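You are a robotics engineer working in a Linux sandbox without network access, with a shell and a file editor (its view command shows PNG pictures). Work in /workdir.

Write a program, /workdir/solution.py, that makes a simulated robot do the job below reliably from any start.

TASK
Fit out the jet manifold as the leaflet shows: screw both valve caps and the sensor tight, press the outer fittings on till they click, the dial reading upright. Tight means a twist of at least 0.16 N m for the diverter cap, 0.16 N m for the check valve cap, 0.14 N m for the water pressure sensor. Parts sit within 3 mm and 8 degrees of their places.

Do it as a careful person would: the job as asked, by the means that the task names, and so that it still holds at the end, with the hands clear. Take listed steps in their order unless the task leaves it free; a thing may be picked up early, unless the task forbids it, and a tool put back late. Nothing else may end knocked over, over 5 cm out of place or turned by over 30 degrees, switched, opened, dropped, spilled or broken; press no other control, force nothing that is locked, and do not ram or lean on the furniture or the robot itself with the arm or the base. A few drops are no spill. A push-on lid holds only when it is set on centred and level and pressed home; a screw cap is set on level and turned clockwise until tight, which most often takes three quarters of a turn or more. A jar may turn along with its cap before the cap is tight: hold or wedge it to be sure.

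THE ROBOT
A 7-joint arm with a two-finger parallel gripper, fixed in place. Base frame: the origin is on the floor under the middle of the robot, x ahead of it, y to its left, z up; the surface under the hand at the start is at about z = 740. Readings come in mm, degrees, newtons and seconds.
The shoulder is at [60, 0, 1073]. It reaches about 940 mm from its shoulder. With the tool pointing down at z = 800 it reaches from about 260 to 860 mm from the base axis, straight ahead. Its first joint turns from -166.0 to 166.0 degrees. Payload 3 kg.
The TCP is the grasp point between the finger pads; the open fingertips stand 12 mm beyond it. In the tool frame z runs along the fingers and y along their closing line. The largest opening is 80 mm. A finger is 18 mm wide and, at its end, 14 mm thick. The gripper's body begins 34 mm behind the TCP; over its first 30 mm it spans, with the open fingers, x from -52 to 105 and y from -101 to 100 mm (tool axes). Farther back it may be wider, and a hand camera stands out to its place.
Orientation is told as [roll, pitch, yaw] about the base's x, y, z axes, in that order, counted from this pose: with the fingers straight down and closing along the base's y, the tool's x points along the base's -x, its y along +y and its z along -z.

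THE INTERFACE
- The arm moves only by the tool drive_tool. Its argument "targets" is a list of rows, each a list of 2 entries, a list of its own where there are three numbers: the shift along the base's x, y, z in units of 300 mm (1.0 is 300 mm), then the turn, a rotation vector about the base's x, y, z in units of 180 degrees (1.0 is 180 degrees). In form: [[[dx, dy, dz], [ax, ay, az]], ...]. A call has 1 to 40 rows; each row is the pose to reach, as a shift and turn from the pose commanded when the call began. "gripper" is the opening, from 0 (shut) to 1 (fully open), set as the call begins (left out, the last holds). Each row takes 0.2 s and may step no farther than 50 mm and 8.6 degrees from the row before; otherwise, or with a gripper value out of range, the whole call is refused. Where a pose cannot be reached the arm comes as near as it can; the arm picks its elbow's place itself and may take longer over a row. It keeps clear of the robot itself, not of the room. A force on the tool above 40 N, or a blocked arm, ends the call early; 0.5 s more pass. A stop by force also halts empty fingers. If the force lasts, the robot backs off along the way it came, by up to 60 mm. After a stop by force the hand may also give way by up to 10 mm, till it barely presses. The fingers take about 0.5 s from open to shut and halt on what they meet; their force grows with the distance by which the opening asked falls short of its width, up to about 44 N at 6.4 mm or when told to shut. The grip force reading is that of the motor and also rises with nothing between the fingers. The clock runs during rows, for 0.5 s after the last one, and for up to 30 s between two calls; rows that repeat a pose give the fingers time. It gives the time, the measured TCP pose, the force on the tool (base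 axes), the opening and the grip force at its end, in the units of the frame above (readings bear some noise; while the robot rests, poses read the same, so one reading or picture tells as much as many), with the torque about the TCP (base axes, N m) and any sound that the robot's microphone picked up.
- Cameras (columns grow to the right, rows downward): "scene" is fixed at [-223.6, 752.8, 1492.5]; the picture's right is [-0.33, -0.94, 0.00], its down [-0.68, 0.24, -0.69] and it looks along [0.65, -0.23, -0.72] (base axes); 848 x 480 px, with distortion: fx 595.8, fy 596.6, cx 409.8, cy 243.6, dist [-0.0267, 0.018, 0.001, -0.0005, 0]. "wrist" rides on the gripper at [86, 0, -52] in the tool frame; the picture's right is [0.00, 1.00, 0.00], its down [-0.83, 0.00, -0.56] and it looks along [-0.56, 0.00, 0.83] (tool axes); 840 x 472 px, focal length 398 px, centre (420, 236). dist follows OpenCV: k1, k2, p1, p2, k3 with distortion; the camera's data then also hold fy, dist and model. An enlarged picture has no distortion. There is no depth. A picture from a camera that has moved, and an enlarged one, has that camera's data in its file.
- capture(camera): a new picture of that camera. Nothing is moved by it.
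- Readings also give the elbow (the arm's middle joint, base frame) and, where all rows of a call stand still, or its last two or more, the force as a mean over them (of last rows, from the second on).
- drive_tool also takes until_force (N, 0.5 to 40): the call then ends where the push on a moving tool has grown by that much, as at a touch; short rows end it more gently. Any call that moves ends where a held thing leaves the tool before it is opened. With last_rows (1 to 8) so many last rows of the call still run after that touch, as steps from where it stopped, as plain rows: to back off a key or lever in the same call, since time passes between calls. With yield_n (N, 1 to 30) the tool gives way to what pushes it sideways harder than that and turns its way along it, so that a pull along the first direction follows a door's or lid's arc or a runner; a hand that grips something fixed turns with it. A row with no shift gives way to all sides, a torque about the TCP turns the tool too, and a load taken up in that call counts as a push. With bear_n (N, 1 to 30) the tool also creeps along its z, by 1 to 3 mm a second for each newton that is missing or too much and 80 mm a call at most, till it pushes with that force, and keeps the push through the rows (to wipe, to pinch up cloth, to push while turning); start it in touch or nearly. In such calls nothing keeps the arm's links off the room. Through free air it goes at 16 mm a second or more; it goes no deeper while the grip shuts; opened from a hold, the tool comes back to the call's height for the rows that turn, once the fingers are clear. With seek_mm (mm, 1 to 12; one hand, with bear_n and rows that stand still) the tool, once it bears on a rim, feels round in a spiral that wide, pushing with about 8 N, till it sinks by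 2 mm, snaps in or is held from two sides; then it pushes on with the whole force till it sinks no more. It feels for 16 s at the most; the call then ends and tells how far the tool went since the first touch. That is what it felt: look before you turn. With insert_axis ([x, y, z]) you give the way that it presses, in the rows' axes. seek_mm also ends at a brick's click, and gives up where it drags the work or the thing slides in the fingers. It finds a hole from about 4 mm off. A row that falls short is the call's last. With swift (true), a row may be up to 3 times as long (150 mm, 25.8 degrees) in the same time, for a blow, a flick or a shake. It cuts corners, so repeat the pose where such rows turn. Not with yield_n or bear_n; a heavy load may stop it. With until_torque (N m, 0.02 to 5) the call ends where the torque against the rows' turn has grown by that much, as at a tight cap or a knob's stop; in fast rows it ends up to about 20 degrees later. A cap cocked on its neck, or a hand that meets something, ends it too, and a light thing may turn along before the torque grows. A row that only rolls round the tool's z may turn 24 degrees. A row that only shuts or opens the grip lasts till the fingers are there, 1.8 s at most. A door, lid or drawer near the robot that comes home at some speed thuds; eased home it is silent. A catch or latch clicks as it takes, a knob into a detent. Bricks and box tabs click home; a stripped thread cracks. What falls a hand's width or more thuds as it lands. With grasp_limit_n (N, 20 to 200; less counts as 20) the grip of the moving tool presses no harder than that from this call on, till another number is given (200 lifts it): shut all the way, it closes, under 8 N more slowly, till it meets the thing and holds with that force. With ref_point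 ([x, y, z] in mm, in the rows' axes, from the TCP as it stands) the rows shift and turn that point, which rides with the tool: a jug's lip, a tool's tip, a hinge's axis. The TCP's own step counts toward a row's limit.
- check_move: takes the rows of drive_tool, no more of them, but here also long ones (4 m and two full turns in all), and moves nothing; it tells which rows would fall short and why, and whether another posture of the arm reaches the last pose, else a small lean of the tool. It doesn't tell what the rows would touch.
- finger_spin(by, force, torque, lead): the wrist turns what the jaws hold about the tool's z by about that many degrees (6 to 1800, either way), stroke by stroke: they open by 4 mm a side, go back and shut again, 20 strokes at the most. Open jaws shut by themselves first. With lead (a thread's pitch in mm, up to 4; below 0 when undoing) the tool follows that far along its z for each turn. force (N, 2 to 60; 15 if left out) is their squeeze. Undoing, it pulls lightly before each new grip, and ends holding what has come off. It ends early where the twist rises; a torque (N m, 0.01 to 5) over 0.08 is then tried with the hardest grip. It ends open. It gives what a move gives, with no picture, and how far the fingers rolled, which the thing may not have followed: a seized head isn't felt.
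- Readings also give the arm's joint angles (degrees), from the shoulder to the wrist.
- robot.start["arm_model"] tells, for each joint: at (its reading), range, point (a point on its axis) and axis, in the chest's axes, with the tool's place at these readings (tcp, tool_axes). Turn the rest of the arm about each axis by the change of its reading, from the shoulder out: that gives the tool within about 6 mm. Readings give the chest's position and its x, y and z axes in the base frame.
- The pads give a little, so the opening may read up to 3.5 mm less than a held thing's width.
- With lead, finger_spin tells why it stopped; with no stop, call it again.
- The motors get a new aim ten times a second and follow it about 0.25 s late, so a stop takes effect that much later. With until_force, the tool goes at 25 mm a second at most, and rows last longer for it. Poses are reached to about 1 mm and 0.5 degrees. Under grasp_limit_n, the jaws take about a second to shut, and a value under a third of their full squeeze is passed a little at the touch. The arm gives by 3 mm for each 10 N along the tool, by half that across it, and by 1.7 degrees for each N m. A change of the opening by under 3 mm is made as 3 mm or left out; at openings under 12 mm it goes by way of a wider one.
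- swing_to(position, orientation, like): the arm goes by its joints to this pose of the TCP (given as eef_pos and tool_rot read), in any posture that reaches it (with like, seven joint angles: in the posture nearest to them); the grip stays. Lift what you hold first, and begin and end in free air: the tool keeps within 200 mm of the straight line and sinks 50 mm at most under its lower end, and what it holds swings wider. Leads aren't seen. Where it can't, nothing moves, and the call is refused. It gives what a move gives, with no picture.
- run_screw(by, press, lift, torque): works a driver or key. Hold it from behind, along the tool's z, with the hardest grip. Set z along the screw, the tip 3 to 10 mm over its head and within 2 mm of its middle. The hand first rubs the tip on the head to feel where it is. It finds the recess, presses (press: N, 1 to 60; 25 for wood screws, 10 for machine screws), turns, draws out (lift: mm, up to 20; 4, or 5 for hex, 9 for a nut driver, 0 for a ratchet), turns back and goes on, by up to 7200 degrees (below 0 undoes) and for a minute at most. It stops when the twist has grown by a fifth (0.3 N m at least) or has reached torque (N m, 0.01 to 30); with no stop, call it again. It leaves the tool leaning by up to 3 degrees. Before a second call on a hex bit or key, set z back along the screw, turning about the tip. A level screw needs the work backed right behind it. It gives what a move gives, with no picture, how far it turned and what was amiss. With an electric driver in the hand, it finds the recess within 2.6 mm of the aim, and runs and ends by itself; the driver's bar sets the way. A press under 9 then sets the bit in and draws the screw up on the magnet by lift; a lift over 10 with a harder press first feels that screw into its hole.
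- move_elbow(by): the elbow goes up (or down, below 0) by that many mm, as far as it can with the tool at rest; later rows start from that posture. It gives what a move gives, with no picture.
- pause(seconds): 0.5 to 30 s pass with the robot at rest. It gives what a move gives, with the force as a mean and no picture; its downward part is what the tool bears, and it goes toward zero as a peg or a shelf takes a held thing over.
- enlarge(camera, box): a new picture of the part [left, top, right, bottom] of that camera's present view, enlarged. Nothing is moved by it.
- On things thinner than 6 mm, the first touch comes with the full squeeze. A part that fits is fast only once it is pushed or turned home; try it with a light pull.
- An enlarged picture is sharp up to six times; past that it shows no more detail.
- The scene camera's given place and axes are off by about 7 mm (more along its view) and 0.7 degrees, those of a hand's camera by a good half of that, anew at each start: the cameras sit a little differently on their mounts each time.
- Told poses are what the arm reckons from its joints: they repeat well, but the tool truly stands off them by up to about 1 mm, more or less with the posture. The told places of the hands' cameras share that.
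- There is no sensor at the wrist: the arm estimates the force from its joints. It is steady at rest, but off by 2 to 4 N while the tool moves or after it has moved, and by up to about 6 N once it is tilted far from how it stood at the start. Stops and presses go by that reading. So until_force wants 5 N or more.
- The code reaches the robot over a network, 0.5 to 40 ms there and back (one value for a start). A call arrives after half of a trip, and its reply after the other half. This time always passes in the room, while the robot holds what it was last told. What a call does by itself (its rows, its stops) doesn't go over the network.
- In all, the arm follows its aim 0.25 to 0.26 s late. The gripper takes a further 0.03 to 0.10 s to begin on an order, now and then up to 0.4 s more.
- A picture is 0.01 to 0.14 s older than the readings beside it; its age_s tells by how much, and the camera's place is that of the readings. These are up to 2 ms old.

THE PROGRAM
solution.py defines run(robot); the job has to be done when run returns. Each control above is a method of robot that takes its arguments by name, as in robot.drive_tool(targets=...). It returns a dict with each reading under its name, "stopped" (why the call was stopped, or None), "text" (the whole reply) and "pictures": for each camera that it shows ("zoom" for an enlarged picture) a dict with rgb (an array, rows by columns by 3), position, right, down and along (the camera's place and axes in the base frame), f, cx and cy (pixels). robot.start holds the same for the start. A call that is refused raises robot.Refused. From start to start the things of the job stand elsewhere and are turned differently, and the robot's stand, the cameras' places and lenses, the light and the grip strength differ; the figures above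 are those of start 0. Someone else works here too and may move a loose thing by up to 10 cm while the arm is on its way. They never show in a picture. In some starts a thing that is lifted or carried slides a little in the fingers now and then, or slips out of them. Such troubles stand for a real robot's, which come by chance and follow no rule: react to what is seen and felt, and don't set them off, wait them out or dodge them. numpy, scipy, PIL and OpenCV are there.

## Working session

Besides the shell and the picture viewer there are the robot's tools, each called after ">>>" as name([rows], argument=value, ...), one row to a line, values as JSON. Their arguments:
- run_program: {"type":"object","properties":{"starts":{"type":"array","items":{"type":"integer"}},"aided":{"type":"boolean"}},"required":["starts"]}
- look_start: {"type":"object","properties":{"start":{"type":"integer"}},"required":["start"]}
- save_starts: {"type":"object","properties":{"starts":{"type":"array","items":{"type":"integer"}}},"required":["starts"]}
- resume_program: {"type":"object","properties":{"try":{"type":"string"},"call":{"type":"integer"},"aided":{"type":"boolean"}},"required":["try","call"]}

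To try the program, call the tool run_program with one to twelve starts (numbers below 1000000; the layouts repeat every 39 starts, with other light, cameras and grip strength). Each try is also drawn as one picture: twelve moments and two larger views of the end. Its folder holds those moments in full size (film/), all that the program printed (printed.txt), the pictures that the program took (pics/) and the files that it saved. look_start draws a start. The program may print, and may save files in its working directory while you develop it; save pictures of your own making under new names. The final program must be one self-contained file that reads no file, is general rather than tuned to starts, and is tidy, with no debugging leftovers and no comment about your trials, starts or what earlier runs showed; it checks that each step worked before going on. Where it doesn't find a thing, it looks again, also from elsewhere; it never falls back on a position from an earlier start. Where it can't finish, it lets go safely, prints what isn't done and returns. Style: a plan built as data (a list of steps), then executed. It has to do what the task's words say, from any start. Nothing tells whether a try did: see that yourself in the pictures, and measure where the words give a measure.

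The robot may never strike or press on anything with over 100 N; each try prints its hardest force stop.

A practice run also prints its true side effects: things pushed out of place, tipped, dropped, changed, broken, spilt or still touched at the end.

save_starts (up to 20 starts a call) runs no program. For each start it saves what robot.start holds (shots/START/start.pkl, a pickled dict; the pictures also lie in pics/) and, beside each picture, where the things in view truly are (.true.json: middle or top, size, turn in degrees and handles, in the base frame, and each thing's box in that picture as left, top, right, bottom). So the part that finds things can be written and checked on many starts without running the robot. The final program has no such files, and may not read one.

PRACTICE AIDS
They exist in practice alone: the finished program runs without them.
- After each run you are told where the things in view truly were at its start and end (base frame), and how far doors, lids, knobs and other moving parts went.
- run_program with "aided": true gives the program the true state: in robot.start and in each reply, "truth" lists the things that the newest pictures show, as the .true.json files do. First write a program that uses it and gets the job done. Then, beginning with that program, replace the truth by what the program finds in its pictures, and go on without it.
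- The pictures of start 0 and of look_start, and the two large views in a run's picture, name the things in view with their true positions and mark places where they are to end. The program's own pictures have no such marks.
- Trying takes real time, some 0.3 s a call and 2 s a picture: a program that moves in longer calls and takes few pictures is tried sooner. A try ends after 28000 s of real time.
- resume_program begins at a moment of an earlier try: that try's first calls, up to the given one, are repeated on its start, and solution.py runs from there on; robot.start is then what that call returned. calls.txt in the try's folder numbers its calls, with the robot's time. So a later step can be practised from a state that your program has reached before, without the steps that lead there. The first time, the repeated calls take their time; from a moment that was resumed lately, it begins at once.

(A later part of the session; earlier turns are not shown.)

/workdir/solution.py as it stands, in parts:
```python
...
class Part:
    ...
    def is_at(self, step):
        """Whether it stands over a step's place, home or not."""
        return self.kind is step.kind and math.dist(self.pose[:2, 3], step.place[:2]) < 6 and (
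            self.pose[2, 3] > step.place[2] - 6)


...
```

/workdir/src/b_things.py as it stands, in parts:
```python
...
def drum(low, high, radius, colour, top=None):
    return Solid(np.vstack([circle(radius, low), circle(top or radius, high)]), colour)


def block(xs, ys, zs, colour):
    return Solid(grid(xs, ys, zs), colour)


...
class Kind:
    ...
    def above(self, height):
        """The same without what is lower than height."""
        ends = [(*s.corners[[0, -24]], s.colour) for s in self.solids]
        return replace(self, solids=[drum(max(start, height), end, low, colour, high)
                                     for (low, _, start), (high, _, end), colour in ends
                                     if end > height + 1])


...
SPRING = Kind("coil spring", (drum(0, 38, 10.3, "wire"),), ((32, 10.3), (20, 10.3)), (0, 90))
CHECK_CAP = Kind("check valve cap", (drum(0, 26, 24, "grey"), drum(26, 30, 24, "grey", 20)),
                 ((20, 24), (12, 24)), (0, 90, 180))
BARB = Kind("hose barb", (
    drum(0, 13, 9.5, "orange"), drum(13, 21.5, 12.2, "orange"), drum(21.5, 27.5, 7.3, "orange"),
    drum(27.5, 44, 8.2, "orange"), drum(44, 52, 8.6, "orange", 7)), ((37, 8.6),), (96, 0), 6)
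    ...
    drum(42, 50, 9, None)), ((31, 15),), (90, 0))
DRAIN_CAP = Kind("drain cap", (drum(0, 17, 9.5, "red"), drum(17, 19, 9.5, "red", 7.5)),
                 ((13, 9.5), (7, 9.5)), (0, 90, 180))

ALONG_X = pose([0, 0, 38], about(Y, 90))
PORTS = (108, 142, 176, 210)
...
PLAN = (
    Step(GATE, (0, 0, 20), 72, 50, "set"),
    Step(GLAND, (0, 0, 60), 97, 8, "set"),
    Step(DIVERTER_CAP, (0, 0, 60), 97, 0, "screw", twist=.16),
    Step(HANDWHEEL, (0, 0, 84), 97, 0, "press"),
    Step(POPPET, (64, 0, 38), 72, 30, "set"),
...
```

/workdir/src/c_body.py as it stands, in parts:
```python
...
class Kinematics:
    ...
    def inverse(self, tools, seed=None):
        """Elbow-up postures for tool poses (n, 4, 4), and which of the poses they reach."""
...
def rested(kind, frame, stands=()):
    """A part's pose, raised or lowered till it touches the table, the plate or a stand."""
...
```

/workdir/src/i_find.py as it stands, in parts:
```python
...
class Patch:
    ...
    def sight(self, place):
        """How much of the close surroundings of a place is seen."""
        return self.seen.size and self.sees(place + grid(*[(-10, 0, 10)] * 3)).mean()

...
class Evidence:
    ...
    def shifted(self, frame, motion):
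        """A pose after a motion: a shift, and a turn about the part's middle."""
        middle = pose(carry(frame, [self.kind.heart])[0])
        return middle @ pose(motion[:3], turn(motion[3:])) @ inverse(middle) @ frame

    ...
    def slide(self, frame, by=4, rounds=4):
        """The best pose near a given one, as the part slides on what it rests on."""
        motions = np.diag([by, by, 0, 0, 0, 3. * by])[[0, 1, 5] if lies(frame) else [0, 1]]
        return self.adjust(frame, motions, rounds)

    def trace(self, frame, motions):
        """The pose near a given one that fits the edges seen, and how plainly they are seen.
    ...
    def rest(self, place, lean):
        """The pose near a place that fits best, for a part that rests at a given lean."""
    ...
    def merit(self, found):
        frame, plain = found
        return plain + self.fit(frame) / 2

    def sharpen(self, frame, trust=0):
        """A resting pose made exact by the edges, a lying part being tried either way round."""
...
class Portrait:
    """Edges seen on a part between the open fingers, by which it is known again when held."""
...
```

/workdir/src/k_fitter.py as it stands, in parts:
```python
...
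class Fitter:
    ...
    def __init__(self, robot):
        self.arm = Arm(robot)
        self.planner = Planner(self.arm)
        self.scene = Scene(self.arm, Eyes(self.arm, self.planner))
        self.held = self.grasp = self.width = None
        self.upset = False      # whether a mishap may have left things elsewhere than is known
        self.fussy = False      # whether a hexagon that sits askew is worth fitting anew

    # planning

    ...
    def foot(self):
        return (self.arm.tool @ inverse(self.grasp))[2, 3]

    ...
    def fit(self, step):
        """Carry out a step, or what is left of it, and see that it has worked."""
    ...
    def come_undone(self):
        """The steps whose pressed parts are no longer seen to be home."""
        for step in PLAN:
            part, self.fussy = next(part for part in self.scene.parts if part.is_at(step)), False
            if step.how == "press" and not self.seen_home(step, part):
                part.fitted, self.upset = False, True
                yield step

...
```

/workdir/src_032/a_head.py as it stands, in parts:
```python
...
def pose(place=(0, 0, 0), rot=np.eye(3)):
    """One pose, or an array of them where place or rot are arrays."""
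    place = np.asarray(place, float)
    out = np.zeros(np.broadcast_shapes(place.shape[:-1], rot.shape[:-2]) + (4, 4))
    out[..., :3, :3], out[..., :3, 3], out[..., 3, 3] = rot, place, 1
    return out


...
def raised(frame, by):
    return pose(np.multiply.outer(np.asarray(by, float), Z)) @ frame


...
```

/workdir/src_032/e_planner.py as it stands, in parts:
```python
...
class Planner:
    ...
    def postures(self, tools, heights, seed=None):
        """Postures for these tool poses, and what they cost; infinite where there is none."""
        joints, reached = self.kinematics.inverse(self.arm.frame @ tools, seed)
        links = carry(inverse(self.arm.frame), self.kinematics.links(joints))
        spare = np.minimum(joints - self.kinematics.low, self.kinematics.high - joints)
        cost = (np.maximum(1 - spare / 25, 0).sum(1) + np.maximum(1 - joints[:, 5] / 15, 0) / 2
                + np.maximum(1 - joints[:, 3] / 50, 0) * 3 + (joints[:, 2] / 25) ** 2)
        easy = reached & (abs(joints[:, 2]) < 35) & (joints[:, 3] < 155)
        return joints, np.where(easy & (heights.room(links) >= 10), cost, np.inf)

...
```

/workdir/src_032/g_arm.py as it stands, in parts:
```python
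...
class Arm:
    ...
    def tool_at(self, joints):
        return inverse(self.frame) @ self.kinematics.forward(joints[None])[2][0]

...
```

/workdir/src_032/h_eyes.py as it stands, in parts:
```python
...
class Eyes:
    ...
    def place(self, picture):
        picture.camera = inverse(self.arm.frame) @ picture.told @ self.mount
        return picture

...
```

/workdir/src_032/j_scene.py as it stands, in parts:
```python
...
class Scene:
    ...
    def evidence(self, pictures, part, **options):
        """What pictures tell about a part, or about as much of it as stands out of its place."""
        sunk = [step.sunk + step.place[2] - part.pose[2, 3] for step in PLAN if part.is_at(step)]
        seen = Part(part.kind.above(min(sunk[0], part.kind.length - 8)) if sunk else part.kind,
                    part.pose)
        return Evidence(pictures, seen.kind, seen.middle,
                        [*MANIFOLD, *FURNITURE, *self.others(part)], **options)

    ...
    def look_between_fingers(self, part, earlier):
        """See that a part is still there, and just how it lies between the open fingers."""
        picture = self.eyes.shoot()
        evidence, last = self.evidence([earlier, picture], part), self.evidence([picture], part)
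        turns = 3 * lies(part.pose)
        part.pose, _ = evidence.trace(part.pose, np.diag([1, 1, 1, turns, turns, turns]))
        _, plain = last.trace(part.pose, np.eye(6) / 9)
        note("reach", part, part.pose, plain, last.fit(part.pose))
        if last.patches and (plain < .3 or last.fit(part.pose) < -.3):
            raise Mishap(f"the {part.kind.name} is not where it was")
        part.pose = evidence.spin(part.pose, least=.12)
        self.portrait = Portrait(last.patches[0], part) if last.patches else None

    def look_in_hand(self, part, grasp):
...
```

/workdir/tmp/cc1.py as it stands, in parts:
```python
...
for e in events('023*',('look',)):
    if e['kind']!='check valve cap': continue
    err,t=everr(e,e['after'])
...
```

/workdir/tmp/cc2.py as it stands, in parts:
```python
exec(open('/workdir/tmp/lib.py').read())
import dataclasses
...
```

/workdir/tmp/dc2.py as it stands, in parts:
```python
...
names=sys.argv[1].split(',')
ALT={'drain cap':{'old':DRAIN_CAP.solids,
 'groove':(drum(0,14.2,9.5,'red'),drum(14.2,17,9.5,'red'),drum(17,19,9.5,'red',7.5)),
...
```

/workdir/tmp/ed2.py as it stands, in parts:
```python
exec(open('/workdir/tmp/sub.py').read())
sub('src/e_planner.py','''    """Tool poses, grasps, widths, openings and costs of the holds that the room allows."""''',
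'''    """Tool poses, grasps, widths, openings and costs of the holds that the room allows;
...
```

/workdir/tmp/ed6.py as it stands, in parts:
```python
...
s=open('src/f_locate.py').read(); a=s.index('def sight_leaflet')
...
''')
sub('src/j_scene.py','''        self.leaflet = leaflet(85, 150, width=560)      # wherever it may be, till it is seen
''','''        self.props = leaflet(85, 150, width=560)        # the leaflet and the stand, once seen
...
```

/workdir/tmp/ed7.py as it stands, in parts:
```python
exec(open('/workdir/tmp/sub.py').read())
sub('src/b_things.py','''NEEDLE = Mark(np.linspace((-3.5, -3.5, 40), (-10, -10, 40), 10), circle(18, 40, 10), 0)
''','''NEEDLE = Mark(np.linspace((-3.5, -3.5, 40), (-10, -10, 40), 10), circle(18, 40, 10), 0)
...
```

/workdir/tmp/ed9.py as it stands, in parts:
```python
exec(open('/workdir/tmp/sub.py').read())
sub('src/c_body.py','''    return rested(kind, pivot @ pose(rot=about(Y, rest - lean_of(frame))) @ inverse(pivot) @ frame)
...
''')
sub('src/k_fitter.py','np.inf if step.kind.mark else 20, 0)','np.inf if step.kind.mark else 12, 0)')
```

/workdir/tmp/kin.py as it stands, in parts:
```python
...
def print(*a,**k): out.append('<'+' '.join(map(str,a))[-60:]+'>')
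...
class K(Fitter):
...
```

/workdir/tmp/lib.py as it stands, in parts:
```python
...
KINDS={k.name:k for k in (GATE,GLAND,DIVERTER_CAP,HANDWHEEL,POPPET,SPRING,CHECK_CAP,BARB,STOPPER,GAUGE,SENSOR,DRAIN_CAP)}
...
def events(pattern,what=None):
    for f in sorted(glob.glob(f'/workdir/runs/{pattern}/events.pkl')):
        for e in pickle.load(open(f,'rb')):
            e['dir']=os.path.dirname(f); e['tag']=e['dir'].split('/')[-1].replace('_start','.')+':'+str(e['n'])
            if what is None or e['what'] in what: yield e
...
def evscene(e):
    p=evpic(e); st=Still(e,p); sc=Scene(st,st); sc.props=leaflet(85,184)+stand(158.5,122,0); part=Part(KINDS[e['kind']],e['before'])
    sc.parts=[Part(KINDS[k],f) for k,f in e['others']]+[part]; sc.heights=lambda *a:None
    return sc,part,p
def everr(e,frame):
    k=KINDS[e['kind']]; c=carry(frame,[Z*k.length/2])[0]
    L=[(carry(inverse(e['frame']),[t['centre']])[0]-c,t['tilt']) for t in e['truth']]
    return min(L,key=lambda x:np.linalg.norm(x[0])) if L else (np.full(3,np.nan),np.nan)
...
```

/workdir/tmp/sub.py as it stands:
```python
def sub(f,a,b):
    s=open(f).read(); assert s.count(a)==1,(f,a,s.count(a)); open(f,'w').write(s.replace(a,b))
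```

```bash
cd /workdir && cat > tmp/cc3.py <<'EOF'
exec(open('/workdir/tmp/lib.py').read())
import dataclasses
from collections import defaultdict
k0=KINDS[sys.argv[1]]
ALT={'drain cap':{'old':DRAIN_CAP.solids,
 'new':(drum(0,.1,5.8,'red'),drum(0,14,9.5,'red'),drum(14,17,9.5,'red'),drum(17,19,9.5,'red',7.5))},
 'check valve cap':{'old':CHECK_CAP.solids,
 'bore':(drum(0,.1,21.3,'grey'),*CHECK_CAP.solids),
 'new':(drum(0,.1,21.3,'grey'),drum(0,12,24,'grey'),drum(12,26,24,'grey'),CHECK_CAP.solids[1])}}[k0.name]
R=defaultdict(list); seen=defaultdict(int)
for e in events('0[23]*'):
    if e['kind']!=k0.name: continue
    err,t=everr(e,e['after'])
    if not np.linalg.norm(err)<4: continue
    true=min(k0.rests,key=lambda r:abs(r-t)); seen[e['what'],true]+=1
    if seen[e['what'],true]>20: continue
    sc,part,p=evscene(e)
    for name,solids in ALT.items():
        k=dataclasses.replace(k0,solids=solids); part.kind=k0; part.pose=e['before']
        if e['what']=='inspect':
            step=next(s for s in PLAN if s.kind is k0); part.pose=pose(step.place); ev=sc.evidence([p],part,slack=30); ev.kind=k.above(min(step.sunk,k.length-8))
            found=[ev.trace(raised(part.pose,h),np.diag([.5,.5,2,1,1,0])) for h in range(0,step.entry-step.place[2]+1,3)]
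            f,plain=found[np.argmax([ev.merit(o)+.1*(o is found[0]) for o in found])]
            R['inspect z',name].append(f[2,3]-step.place[2]); R['inspect score',name].append(plain+ev.fit(f)); continue
        ev=sc.evidence([p],part,slack=20); ev.kind=k
        if not ev.patches: continue
        if e['what']=='hover':
            f,plain=ev.trace(e['before'],np.diag([1,.3,1,.5,3,.5])@np.kron(np.eye(2),e['tool'][:3,:3].T))
        elif e['what']=='reach': f,plain=ev.trace(e['after'],np.eye(6)/9)
        else: f,plain=ev.sharpen(ev.slide(e['before'],2,2),trust=.03)
        R[e['what']+' err',name].append(np.linalg.norm(everr(e,f)[0])); R[e['what']+' plain',name].append(plain)
        if e['what']=='look':
            part.pose=e['after']; m={r:ev.merit(ev.sharpen(ev.rest(part.middle,r))) for r in k0.rests}
            R[f'margin {true}',name].append(m[true]-max(v for r,v in m.items() if r!=true))
            if true%180:
                a=ev.slide(e['after'],2,2); b=ev.slide(rested(k,ev.shifted(a,np.r_[0,0,0,Z*180])),3,3)
                one,other=(ev.trace(g,np.diag([3,3,.4,2,2,8])) for g in (a,b)); R['flip',name].append((e['tag'],round(float(ev.merit(one)-ev.merit(other)),2)))
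for k in sorted(R): print(k,R[k] if k[0]=='flip' else np.percentile(R[k],[0,10,50,90,100]).round(2))
EOF
(python3 tmp/cc3.py "check valve cap" > tmp/a.txt 2>&1 & python3 tmp/cc3.py "drain cap" > tmp/b.txt 2>&1; wait); cat tmp/a.txt; echo; cat tmp/b.txt
```

```text
('flip', 'bore') [('023.21:604', 0.27), ('023.21:610', 0.06), ('023.25:577', 0.05), ('023.26:339', 0.09), ('023.26:343', 0.14)]
('flip', 'new') [('023.21:604', 0.31), ('023.21:610', 0.04), ('023.25:577', 0.1), ('023.26:339', 0.08), ('023.26:343', 0.12)]
('flip', 'old') [('023.21:604', 0.23), ('023.21:610', -0.03), ('023.25:577', 0.04), ('023.26:339', 0.08), ('023.26:343', 0.1)]
('hover err', 'bore') [0.45 0.64 1.11 1.78 6.34]
('hover err', 'new') [0.45 0.62 1.06 1.77 6.32]
('hover err', 'old') [0.45 0.66 1.1  1.78 6.34]
('hover plain', 'bore') [0.39 0.43 0.53 0.59 0.62]
('hover plain', 'new') [0.37 0.43 0.49 0.54 0.61]
('hover plain', 'old') [0.39 0.42 0.53 0.59 0.62]
('inspect score', 'bore') [0.59 0.62 0.77 0.83 0.86]
('inspect score', 'new') [0.56 0.59 0.74 0.8  0.84]
('inspect score', 'old') [0.59 0.62 0.77 0.83 0.86]
('inspect z', 'bore') [0.13 0.18 0.51 0.79 0.89]
('inspect z', 'new') [0.12 0.17 0.47 0.75 0.93]
('inspect z', 'old') [0.13 0.18 0.51 0.79 0.89]
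('look err', 'bore') [0.22 0.47 0.9  2.23 2.88]
('look err', 'new') [0.23 0.43 0.87 2.17 2.96]
('look err', 'old') [0.22 0.47 0.93 2.15 2.86]
('look plain', 'bore') [0.43 0.47 0.49 0.56 0.6 ]
('look plain', 'new') [0.42 0.45 0.48 0.55 0.58]
('look plain', 'old') [0.43 0.47 0.49 0.55 0.58]
('margin 0', 'bore') [0.08 0.08 0.1  0.13 0.14]
('margin 0', 'new') [0.07 0.08 0.1  0.13 0.13]
('margin 0', 'old') [0.04 0.05 0.09 0.17 0.18]
('margin 180', 'bore') [0.12 0.12 0.14 0.14 0.14]
('margin 180', 'new') [0.14 0.14 0.14 0.15 0.15]
('margin 180', 'old') [0.09 0.09 0.11 0.12 0.13]
('margin 90', 'bore') [0.1  0.11 0.15 0.29 0.3 ]
('margin 90', 'new') [0.09 0.1  0.13 0.3  0.31]
('margin 90', 'old') [0.07 0.08 0.11 0.27 0.29]
('reach err', 'bore') [0.37 0.47 0.99 1.93 2.98]
('reach err', 'new') [0.37 0.47 0.99 1.93 2.98]
('reach err', 'old') [0.37 0.47 0.99 1.93 2.98]
('reach plain', 'bore') [0.47 0.5  0.54 0.59 0.63]
('reach plain', 'new') [0.48 0.5  0.54 0.6  0.65]
('reach plain', 'old') [0.47 0.5  0.54 0.59 0.63]

('flip', 'new') [('023.19:767', 0.2), ('023.19:773', 0.1), ('023.19:793', 0.07), ('027.40:739', 0.24), ('027.40:745', 0.08), ('033.102:1077', 0.2), ('033.102:1083', -0.08), ('033.102:1089', 0.19), ('033.102:1095', -0.09), ('033.102:1101', 0.18), ('033.102:1107', -0.05), ('033.102:1171', 0.06)]
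('flip', 'old') [('023.19:767', 0.15), ('023.19:773', 0.08), ('023.19:793', 0.09), ('027.40:739', 0.17), ('027.40:745', 0.01), ('033.102:1077', 0.17), ('033.102:1083', 0.03), ('033.102:1089', 0.14), ('033.102:1095', 0.04), ('033.102:1101', 0.14), ('033.102:1107', 0.03), ('033.102:1171', -0.03)]
('hover err', 'new') [0.35 0.56 1.08 1.75 2.1 ]
('hover err', 'old') [0.4  0.56 1.08 1.79 2.55]
('hover plain', 'new') [0.5  0.64 0.67 0.71 0.76]
('hover plain', 'old') [0.58 0.62 0.66 0.71 0.74]
('inspect score', 'new') [1.1  1.11 1.16 1.19 1.2 ]
('inspect score', 'old') [1.11 1.11 1.15 1.19 1.19]
('inspect z', 'new') [-0.35 -0.2   0.21  0.58  0.8 ]
('inspect z', 'old') [-0.27 -0.08  0.27  0.64  0.84]
('look err', 'new') [0.54 0.7  1.14 1.84 3.31]
('look err', 'old') [0.5  0.73 1.1  1.89 3.21]
('look plain', 'new') [0.63 0.64 0.71 0.74 0.8 ]
('look plain', 'old') [0.64 0.66 0.71 0.75 0.77]
('margin 0', 'new') [0.05 0.09 0.13 0.17 0.32]
('margin 0', 'old') [-0.05 -0.04  0.05  0.07  0.16]
('margin 90', 'new') [0.05 0.09 0.16 0.23 0.24]
('margin 90', 'old') [0.08 0.09 0.18 0.24 0.24]
('reach err', 'new') [0.26 0.38 1.09 2.12 3.02]
('reach err', 'old') [0.26 0.38 1.09 2.12 3.02]
('reach plain', 'new') [0.65 0.69 0.73 0.77 0.79]
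('reach plain', 'old') [0.65 0.7  0.74 0.77 0.78]
```

```bash
cd /workdir && cat > tmp/ed10.py <<'EOF'
exec(open('/workdir/tmp/sub.py').read())
sub('src/b_things.py','''def block(xs, ys, zs, colour):''','''def mouth(radius, colour):
    """The edge of a bore in a part's foot."""
    return drum(0, .1, radius, colour)


def block(xs, ys, zs, colour):''')
sub('src/b_things.py','''CHECK_CAP = Kind("check valve cap", (drum(0, 26, 24, "grey"), drum(26, 30, 24, "grey", 20)),
                 ((20, 24), (12, 24)), (0, 90, 180))
''','''CHECK_CAP = Kind("check valve cap", (
    mouth(21.3, "grey"), drum(0, 26, 24, "grey"), drum(26, 30, 24, "grey", 20)),
    ((20, 24), (12, 24)), (0, 90, 180))
''')
sub('src/b_things.py','''DRAIN_CAP = Kind("drain cap", (drum(0, 17, 9.5, "red"), drum(17, 19, 9.5, "red", 7.5)),
                 ((13, 9.5), (7, 9.5)), (0, 90, 180))
''','''DRAIN_CAP = Kind("drain cap", (
    mouth(5.8, "red"), drum(0, 14, 9.5, "red"), drum(14, 17, 9.5, "red"),
    drum(17, 19, 9.5, "red", 7.5)), ((13, 9.5), (7, 9.5)), (0, 90, 180))
''')
sub('src/j_scene.py','''        self.portrait = Portrait(last.patches[0], part) if last.patches else None
''','''        in_sight = [patch for patch in last.patches if patch.sight(part.middle) > .3]
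        self.portrait = Portrait(in_sight[0], part) if in_sight else None
''')
EOF
python3 tmp/ed10.py; grep -n "solids\[" src/*.py | cut -c1-160; echo; grep -h "hover.*tilt 1[2-8][0-9]/[0-9] " runs/02[4-7]*/log.txt runs/033*/log.txt | cut -c1-150 | head; echo; grep -h " look topper" runs/02[4-7]*/log.txt runs/033*/log.txt | wc -l;  grep " look topper" runs/02[4-7]*/log.txt runs/033*/log.txt | grep -E "\)\([^)]*(1[0-9][0-9]|[6-9][0-9])\.[0-9][^)]*\) err" | cut -c1-200 | head; sed -n 275,330p src/i_find.py >/dev/null; sed -n '/^def blobs/,$p' src/i_find.py | head -5; grep -n "^def " src/i_find.py
```

```text
src/i_find.py:80:            pixels = self.picture.project(carry(frame, kind.solids[k].corners))

248 456s p47 hover dwheel at(11.0 -7.0 147.7) h5 moved(-0.2 0.0 -0.2)(-0.0 0.6 0.0) err(-136.4 -154.1 117.6) tilt 180/9 OFF TILT 0.30
251 461s p48 hover dwheel at(289.6 -299.6 44.8) h7 moved(0.0 -0.0 0.1)(0.0 0.0 -0.0) err(130.9 -585.5 14.3) tilt 180/0 OFF TILT 0.21
173 348s p30 hover dwheel at(-29.4 71.2 80.2) h4 moved(-0.1 0.0 -0.2)(0.0 0.2 -0.0) err(-11.5 -51.4 68.5) tilt 180/5 OFF TILT 0.29
178 356s p31 hover dwheel at(100.3 -190.3 45.3) h6 moved(-0.0 -0.0 -0.0)(-0.0 0.0 -0.0) err(290.1 -90.7 -2.8) tilt 180/0 OFF TILT 0.08

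91
runs/026_start42/log.txt:446 862s p76 look topper at(383.5 8.7 12.2) h18 moved(2.0 0.7 -0.6)(-26.0 -49.6 -170.7) err(0.4 -0.6 0.5) tilt 90/91 0.43 0.37
runs/027_start49/log.txt:49 121s p15 look topper at(259.3 13.4 12.2) h24 moved(0.7 -2.0 -0.3)(-71.9 0.7 -160.5) err(0.4 -0.1 0.1) tilt 90/90 0.48 0.42
7:def hides(solid, place, camera):
14:def contour(kind, eye):
279:def likely_places(pictures, kinds, known):
307:def find_parts(pictures, wanted, known):
```

```bash
cd /workdir && sed -n '/^class Kinematics/,/^class [A-JL-Z]/p' src/c_body.py | head -90; python3 - <<'EOF'
__name__='x'
exec(open('/workdir/tmp/kin.py').read())
P=builtins.print
f=K(24); a=f.arm; j=np.array([-19,23,16,137,2,4,-203.]); t=a.tool_at(j); P(t[:3,3].round(),a.kinematics.low,a.kinematics.high)
tools=raised(t,np.array([0,5,10,20,50,80,110])); found,reached=a.kinematics.inverse(a.frame@tools,j); P(found.round(),reached)
EOF
```

```text
class Kinematics:
    """The arm's joints as a product of turns, for many postures at once; in the base frame."""

    def __init__(self, start):
        model = start["arm_model"]
        chest = pose(start["chest position"], np.array(start["chest axes"], float).T)
        self.home = np.array(model["at"], float)
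        self.low, self.high = np.array(model["range"], float).T
        self.points = carry(chest, model["point"])
        self.axes = unit(np.array(model["axis"]) @ chest[:3, :3].T)
        self.tool = chest @ pose(model["tcp"], turn(turn_of(np.array(model["tool_axes"]).T)))

    def forward(self, joints):
        """Points on the joints, their axes and the tool's pose for postures (n, 7)."""
        link, points, axes = pose(np.zeros((len(joints), 3))), [], []
        for point, axis, angles in zip(self.points, self.axes, (joints - self.home).T):
            points.append(link[:, :3, :3] @ point + link[:, :3, 3])
            axes.append(link[:, :3, :3] @ axis)
            rot = about(axis, angles)
            link = link @ pose(point - rot @ point, rot)
        return np.stack(points, 1), np.stack(axes, 1), link @ self.tool

    def inverse(self, tools, seed=None):
        """Elbow-up postures for tool poses (n, 4, 4), and which of the poses they reach."""
        joints = np.tile([0., 30, 0, 110, 0, 45, 0], (len(tools), 1))
        joints[:, 0] = heading_of(tools[:, :3, 3] - self.points[0])
        joints[:, 6] = wrap(joints[:, 0] - heading_of(tools[:, :3, 1]) + 135) - 45
        if seed is not None:
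            joints[:] = seed
        spare = np.array([6, 6, 6, 3, 6, 8, 6])
        for k in range(40):
            points, axes, now = self.forward(joints)
            miss = np.hstack([(tools - now)[:, :3, 3] / 300, np.radians(turn_of(
                tools[:, :3, :3] @ now[:, :3, :3].swapaxes(1, 2)))])
            slope = np.concatenate([np.cross(axes, now[:, None, :3, 3] - points) / 300, axes], 2)
            solve = slope @ np.linalg.inv(slope.swapaxes(1, 2) @ slope + 1e-3 * np.eye(6))
            wish = np.radians(joints) * [0, 0, -.5, 0, -.25, 0, 0] * (k < 30)
            left = miss - np.einsum("nji,nj->ni", slope, wish)
            step = np.degrees(wish + np.einsum("nji,ni->nj", solve, left))
            step /= np.maximum(1, abs(step).max(1, keepdims=True) / 15)
            joints = np.clip(joints + step, self.low + spare, self.high - spare)
        return joints, np.linalg.norm(miss, axis=1) < 2e-3

    def links(self, joints):
        """Points on the undersides of wrist and forearm."""
        points, axes, tool = self.forward(joints)
        elbow, wrist = points[:, 3], points[:, 4]
        balls = [(tool[:, :3, 3] - tool[:, :3, 2] * back, 52) for back in (200, 255)]
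        balls += [(wrist - axes[:, 4] * back + axes[:, 5] * aside, radius)
                  for back, aside, radius in FOREARM]
        balls += [(wrist + (elbow - wrist) * .75, 70)]
        return np.concatenate([centre[:, None] + BALL * radius for centre, radius in balls], 1)


class Heights:
[204. -51.  93.] [-164.  -99. -164.    6. -164.  -33. -209.] [164.  99. 164. 174. 164. 179. 119.]
[[ -19.   23.   16.  137.    2.    4. -203.]
 [ -19.   22.   16.  137.    2.    5. -203.]
 [ -20.   21.   17.  137.    2.    5. -203.]
 [ -20.   20.   18.  138.    3.    7. -203.]
 [ -22.   15.   20.  138.    4.   11. -203.]
 [ -21.   11.   19.  138.    9.   15. -203.]
 [ -13.    7.   11.  137.   12.   19. -203.]] [ True  True  True False False False False]
```

```bash
cd /workdir && python3 - <<'EOF'
exec(open('/workdir/tmp/sub.py').read())
sub('src/e_planner.py','''                + np.maximum(1 - joints[:, 3] / 50, 0) * 3 + (joints[:, 2] / 25) ** 2)
''','''                + np.maximum(1 - joints[:, 3] / 50, 0) * 3 + (joints[:, 2] / 25) ** 2
                + (spare[:, 6] < 7) * 3)
''')
EOF
(python3 tmp/kin.py 24 $(seq 0 2 22) $(seq 26 2 38) > tmp/kinA.txt 2>&1 & python3 tmp/kin.py $(seq 1 2 37) > tmp/kinB.txt 2>&1; wait); sort -n tmp/kinA.txt tmp/kinB.txt | sed 's/s: barb/b/g' | cut -c1-200
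```

```text
Still running in the background as job /tmp/bash_jobs.1000/4ce5f4521bc4 (pid 20628).
```

```bash
cat /tmp/bash_jobs.1000/4ce5f4521bc4/stdout | awk '{printf "%s | ", $0} NR%3==0{print ""}'; echo; cd /workdir; cat tmp/reg2.py | head -30
```

```text
0 ok 85s s:opper b b s:ensor | 1 ok 70s b s:opper b s:ensor | 2 ok 56s b b s:ensor | 
3 ok 81s s:oppet s:opper b b s:ensor | 4 ok 60s b s:opper b | 5 ok 64s s:ensor b s:opper b | 
6 ok 74s s:ensor b s:opper b | 7 ok 67s b b s:opper b s:ensor | 8 ok 38s b s:ensor | 
9 ok 59s s:opper b b s:ensor | 10 ok 65s b b b s:ensor | 11 ok 50s b s:opper b | 
12 ok 50s b b b | 13 ok 86s b b b s:opper b s:ensor | 14 ok 50s s:e cap b b s:ensor | 
15 ok 82s s:ensor b b s:opper b | 16 ok 57s s:ensor b b s:opper | 17 ok 58s b b b b s:ensor | 
18 ok 62s b s:pring b s:opper s:ensor | 19 ok 48s b b s:opper s:gauge | 20 ok 66s s:ensor b s:opper b s:n cap | 
21 ok 61s b b b s:ensor | 22 ok 54s b s:opper b s:ensor | 23 ok 38s b s:ensor | 
24 ok 83s s:wheel s:opper b b s:ensor | 25 ok 68s b b s:opper b | 26 ok 42s s:wheel b s:ensor | 
27 ok 82s s:wheel b b s:opper b s:ensor | 28 ok 110s b s:gauge b s:opper b s:ensor | 29 ok 52s b s:opper b | 
30 ok 83s b b s:opper b s:ensor | 31 ok 73s b b b s:ensor | 32 ok 70s b b s:opper s:ensor | 
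33 ok 60s b b b s:ensor | 34 ok 52s b b s:ensor | 35 ok 96s s: gate s:pring b s:opper b b s:gauge s:ensor | 
36 ok 70s s:ensor b s:opper b | 37 ok 42s s:pring b s:ensor | 38 ok 66s b s:ensor s:opper | 

# find_all replayed on the first pictures of unaided runs
exec(open('/workdir/tmp/lib.py').read())
class Rep:
    def __init__(s,run,i):
        s.files=sorted(glob.glob(f'/workdir/runs/{run}/pics/*_wrist.json'),key=lambda f:int(f.split('/')[-1].split('_')[0])); s.k=0; s.frame=exactM(i); s.table=np.array([146.,178,164])
        st=start(i); d=st['pictures']['wrist']; rot=Rotation.from_euler('xyz',st['tool_rot'],degrees=True).as_matrix()
        s.seat=inverse(pose(st['eef_pos'],rot@DOWN))@pose(d['position'],np.c_[d['right'],d['down'],d['along']]); s.mount=pose(); s.arm=s; s.width=80
    place=Eyes.place
    def rest(s): pass
    def capture(s,c,table):
        s.k+=1; f=s.files[s.k]; d=json.load(open(f)); d['rgb']=cv2.imread(f[:-4]+'png')[...,::-1].copy(); return Picture(d,table)
    def look(s,*a): return Eyes.shoot(s)
real=sight_stand
for pat in sys.argv[1:]:
    for run in sorted(map(os.path.basename,glob.glob('/workdir/runs/'+pat))):
        i=int(run.split('start')[1])%39; r=Rep(run,i); sc=Scene(r,r); sc.spot_manifold=lambda:r.frame; out=[]; t=time.time()
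        def sight_stand(p):
            t=time.time(); o=real(p); out.append(f'stand {o[0].round()} {o[1]:.2f} {time.time()-t:.1f}s'); return o
        sc.find_all(); T=truth(i); worst=0
        for p in sc.parts:
            c=carry(p.pose,[Z*p.kind.length/2])[0]; L=[(np.linalg.norm(carry(inverse(r.frame),[x['centre']])[0]-c),x['tilt']) for x in T if x['name']==p.kind.name]
            if L and (min(L)[0]>3 or abs(min(L)[1]-lean_of(p.pose))>10): out.append(f'{p.kind.name} off {min(L)[0]:.0f} tilt {min(L)[1]}/{lean_of(p.pose):.0f}')
        print(run[9:],f'L{i}',len(sc.parts),r.k,*out,flush=True)
```

```bash
cd /workdir && (python3 tmp/reg2.py "029*" "031*" > tmp/a.txt 2>&1 & python3 tmp/reg2.py "030*" "032*" > tmp/b.txt 2>&1; wait); cat tmp/a.txt tmp/b.txt | sed -E 's/stand \[[^]]*\] ([0-9.]+) [0-9.]+s/s\1/' | awk '{printf "%s | ", $0} NR%4==0{print ""}'
```

```text
174 L18 14 11 s0.75 | 175 L19 14 11 s0.70 | 177 L21 14 11 s0.72 | 182 L26 14 11 s0.75 | 
184 L28 14 11 s0.69 | 185 L29 14 11 s0.74 | 186 L30 14 11 s0.65 | 187 L31 14 11 s0.63 | 
188 L32 14 11 s0.66 | 210 L15 14 11 s0.65 | 215 L20 14 11 s0.77 hose barb off 3 tilt 96/96 | 217 L22 14 11 s0.74 | 
218 L23 14 11 s0.62 | 219 L24 14 11 s0.77 | 220 L25 14 11 s0.74 | 222 L27 14 11 s0.63 | 
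228 L33 14 11 s0.71 | 229 L34 14 11 s0.71 | 196 L1 14 11 s0.74 | 197 L2 14 11 s0.60 | 
198 L3 14 11 s0.70 | 199 L4 14 11 s0.81 | 201 L6 14 11 s0.75 | 202 L7 14 11 s0.65 | 
203 L8 14 11 s0.76 | 205 L10 14 19 s0.79 | 206 L11 14 11 s0.56 | 234 L0 14 11 s0.67 | 
236 L2 14 11 s0.60 | 245 L11 14 11 s0.58 | 257 L23 14 11 s0.59 | 262 L28 14 11 s0.65 | 
269 L35 14 11 s0.75 | 270 L36 14 11 s0.76 | 271 L37 14 11 s0.64 | 272 L38 14 11 s0.69 | 
```

```bash
cd /workdir && python3 - <<'EOF'
exec(open('/workdir/tmp/sub.py').read())
sub('src/k_fitter.py','''            part, self.fussy = next(part for part in self.scene.parts if part.is_at(step)), False
''','''            self.fussy = False
            part = next(part for part in self.scene.parts if part.is_at(step))
''')
EOF
python3 tmp/final.py && cp solution.py tmp/final_034.py && rm -rf src_034 && cp -r src src_034 && md5sum solution.py && diff tmp/final_032.py solution.py
```

```text
2017 lines
f75e33059026025bf0a1997ca94502dd  solution.py
106a107,111
> def mouth(radius, colour):
>     """The edge of a bore in a part's foot."""
>     return drum(0, .1, radius, colour)
> 
> 
124a130
> FLAT = [grid([11.7], np.linspace(-5.5, 5.5, 9), [z]) for z in (13, 21.3)]   # a hexagon's two edges
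194,195c200,202
< CHECK_CAP = Kind("check valve cap", (drum(0, 26, 24, "grey"), drum(26, 30, 24, "grey", 20)),
<                  ((20, 24), (12, 24)), (0, 90, 180))
---
> CHECK_CAP = Kind("check valve cap", (
>     mouth(21.3, "grey"), drum(0, 26, 24, "grey"), drum(26, 30, 24, "grey", 20)),
>     ((20, 24), (12, 24)), (0, 90, 180))
208,209c215,217
< DRAIN_CAP = Kind("drain cap", (drum(0, 17, 9.5, "red"), drum(17, 19, 9.5, "red", 7.5)),
<                  ((13, 9.5), (7, 9.5)), (0, 90, 180))
---
> DRAIN_CAP = Kind("drain cap", (
>     mouth(5.8, "red"), drum(0, 14, 9.5, "red"), drum(14, 17, 9.5, "red"),
>     drum(17, 19, 9.5, "red", 7.5)), ((13, 9.5), (7, 9.5)), (0, 90, 180))
461c469,472
<     return rested(kind, pivot @ pose(rot=about(Y, rest - lean_of(frame))) @ inverse(pivot) @ frame)
---
>     frame = pivot @ pose(rot=about(Y, rest - lean_of(frame))) @ inverse(pivot) @ frame
>     if kind.folds == 6 and lies(frame):     # a hexagon rolls on to a flat
>         return resting(kind, *carry(frame, [kind.heart])[0, :2], heading_of(frame[:3, 2]), rest)
>     return rested(kind, frame)
714c725,726
<                 + np.maximum(1 - joints[:, 3] / 50, 0) * 3 + (joints[:, 2] / 25) ** 2)
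---
>                 + np.maximum(1 - joints[:, 3] / 50, 0) * 3 + (joints[:, 2] / 25) ** 2
>                 + (spare[:, 6] < 7) * 3)
1335a1348,1361
>     def square(self, frame):
>         """The pose turned round its axis as the edges of the part's hexagon run."""
>         spun, profile = frame @ pose(rot=about(Z, range(360))), np.zeros(360)
>         for picture in (patch.picture for patch in self.patches):
>             grain = picture.grain(.7)
>             facing = np.maximum(spun[:, :3, 0] @ unit((picture.camera - frame)[:3, 3]) + .4, 0)
>             for edge in FLAT:
>                 pixels = np.float32(picture.project(carry(spun, edge)))
>                 x, y = unit(pixels[:, -1] - pixels[:, 0]).T
>                 seen = cv2.remap(grain, pixels, None, cv2.INTER_LINEAR).mean(1)
>                 profile += facing * (seen * np.c_[y * y - x * x, -2 * x * y]).sum(1)
>         profile = gaussian_filter1d(profile.reshape(6, -1).sum(0), 4, mode="wrap")
>         return spun[int(wrap(profile.argmax(), 60))]
> 
1339c1365
<             return frame
---
>             return self.square(frame) if self.kind.folds and not lies(frame) else frame
1575c1601,1602
<         self.portrait = Portrait(last.patches[0], part) if last.patches else None
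---
>         in_sight = [patch for patch in last.patches if patch.sight(part.middle) > .3]
>         self.portrait = Portrait(in_sight[0], part) if in_sight else None
1621a1649
>         self.fussy = False      # whether a hexagon that sits askew is worth fitting anew
1638c1666
<         prices = (drops - drops.min()) / 2.5 + np.where(askew, np.inf if step.kind.mark else 8, 0)
---
>         prices = (drops - drops.min()) / 2.5 + np.where(askew, np.inf if step.kind.mark else 12, 0)
1872c1900,1901
<         askew = wrap(heading_of(part.pose[:3, 0]), 360 / part.kind.folds) if part.kind.mark else 0
---
>         minded = part.kind.mark or part.kind.folds and self.fussy
>         askew = wrap(heading_of(part.pose[:3, 0]), 360 / part.kind.folds) if minded else 0
1942a1972
>             self.fussy = attempt < 4
1958a1989
>             self.fussy = False
```

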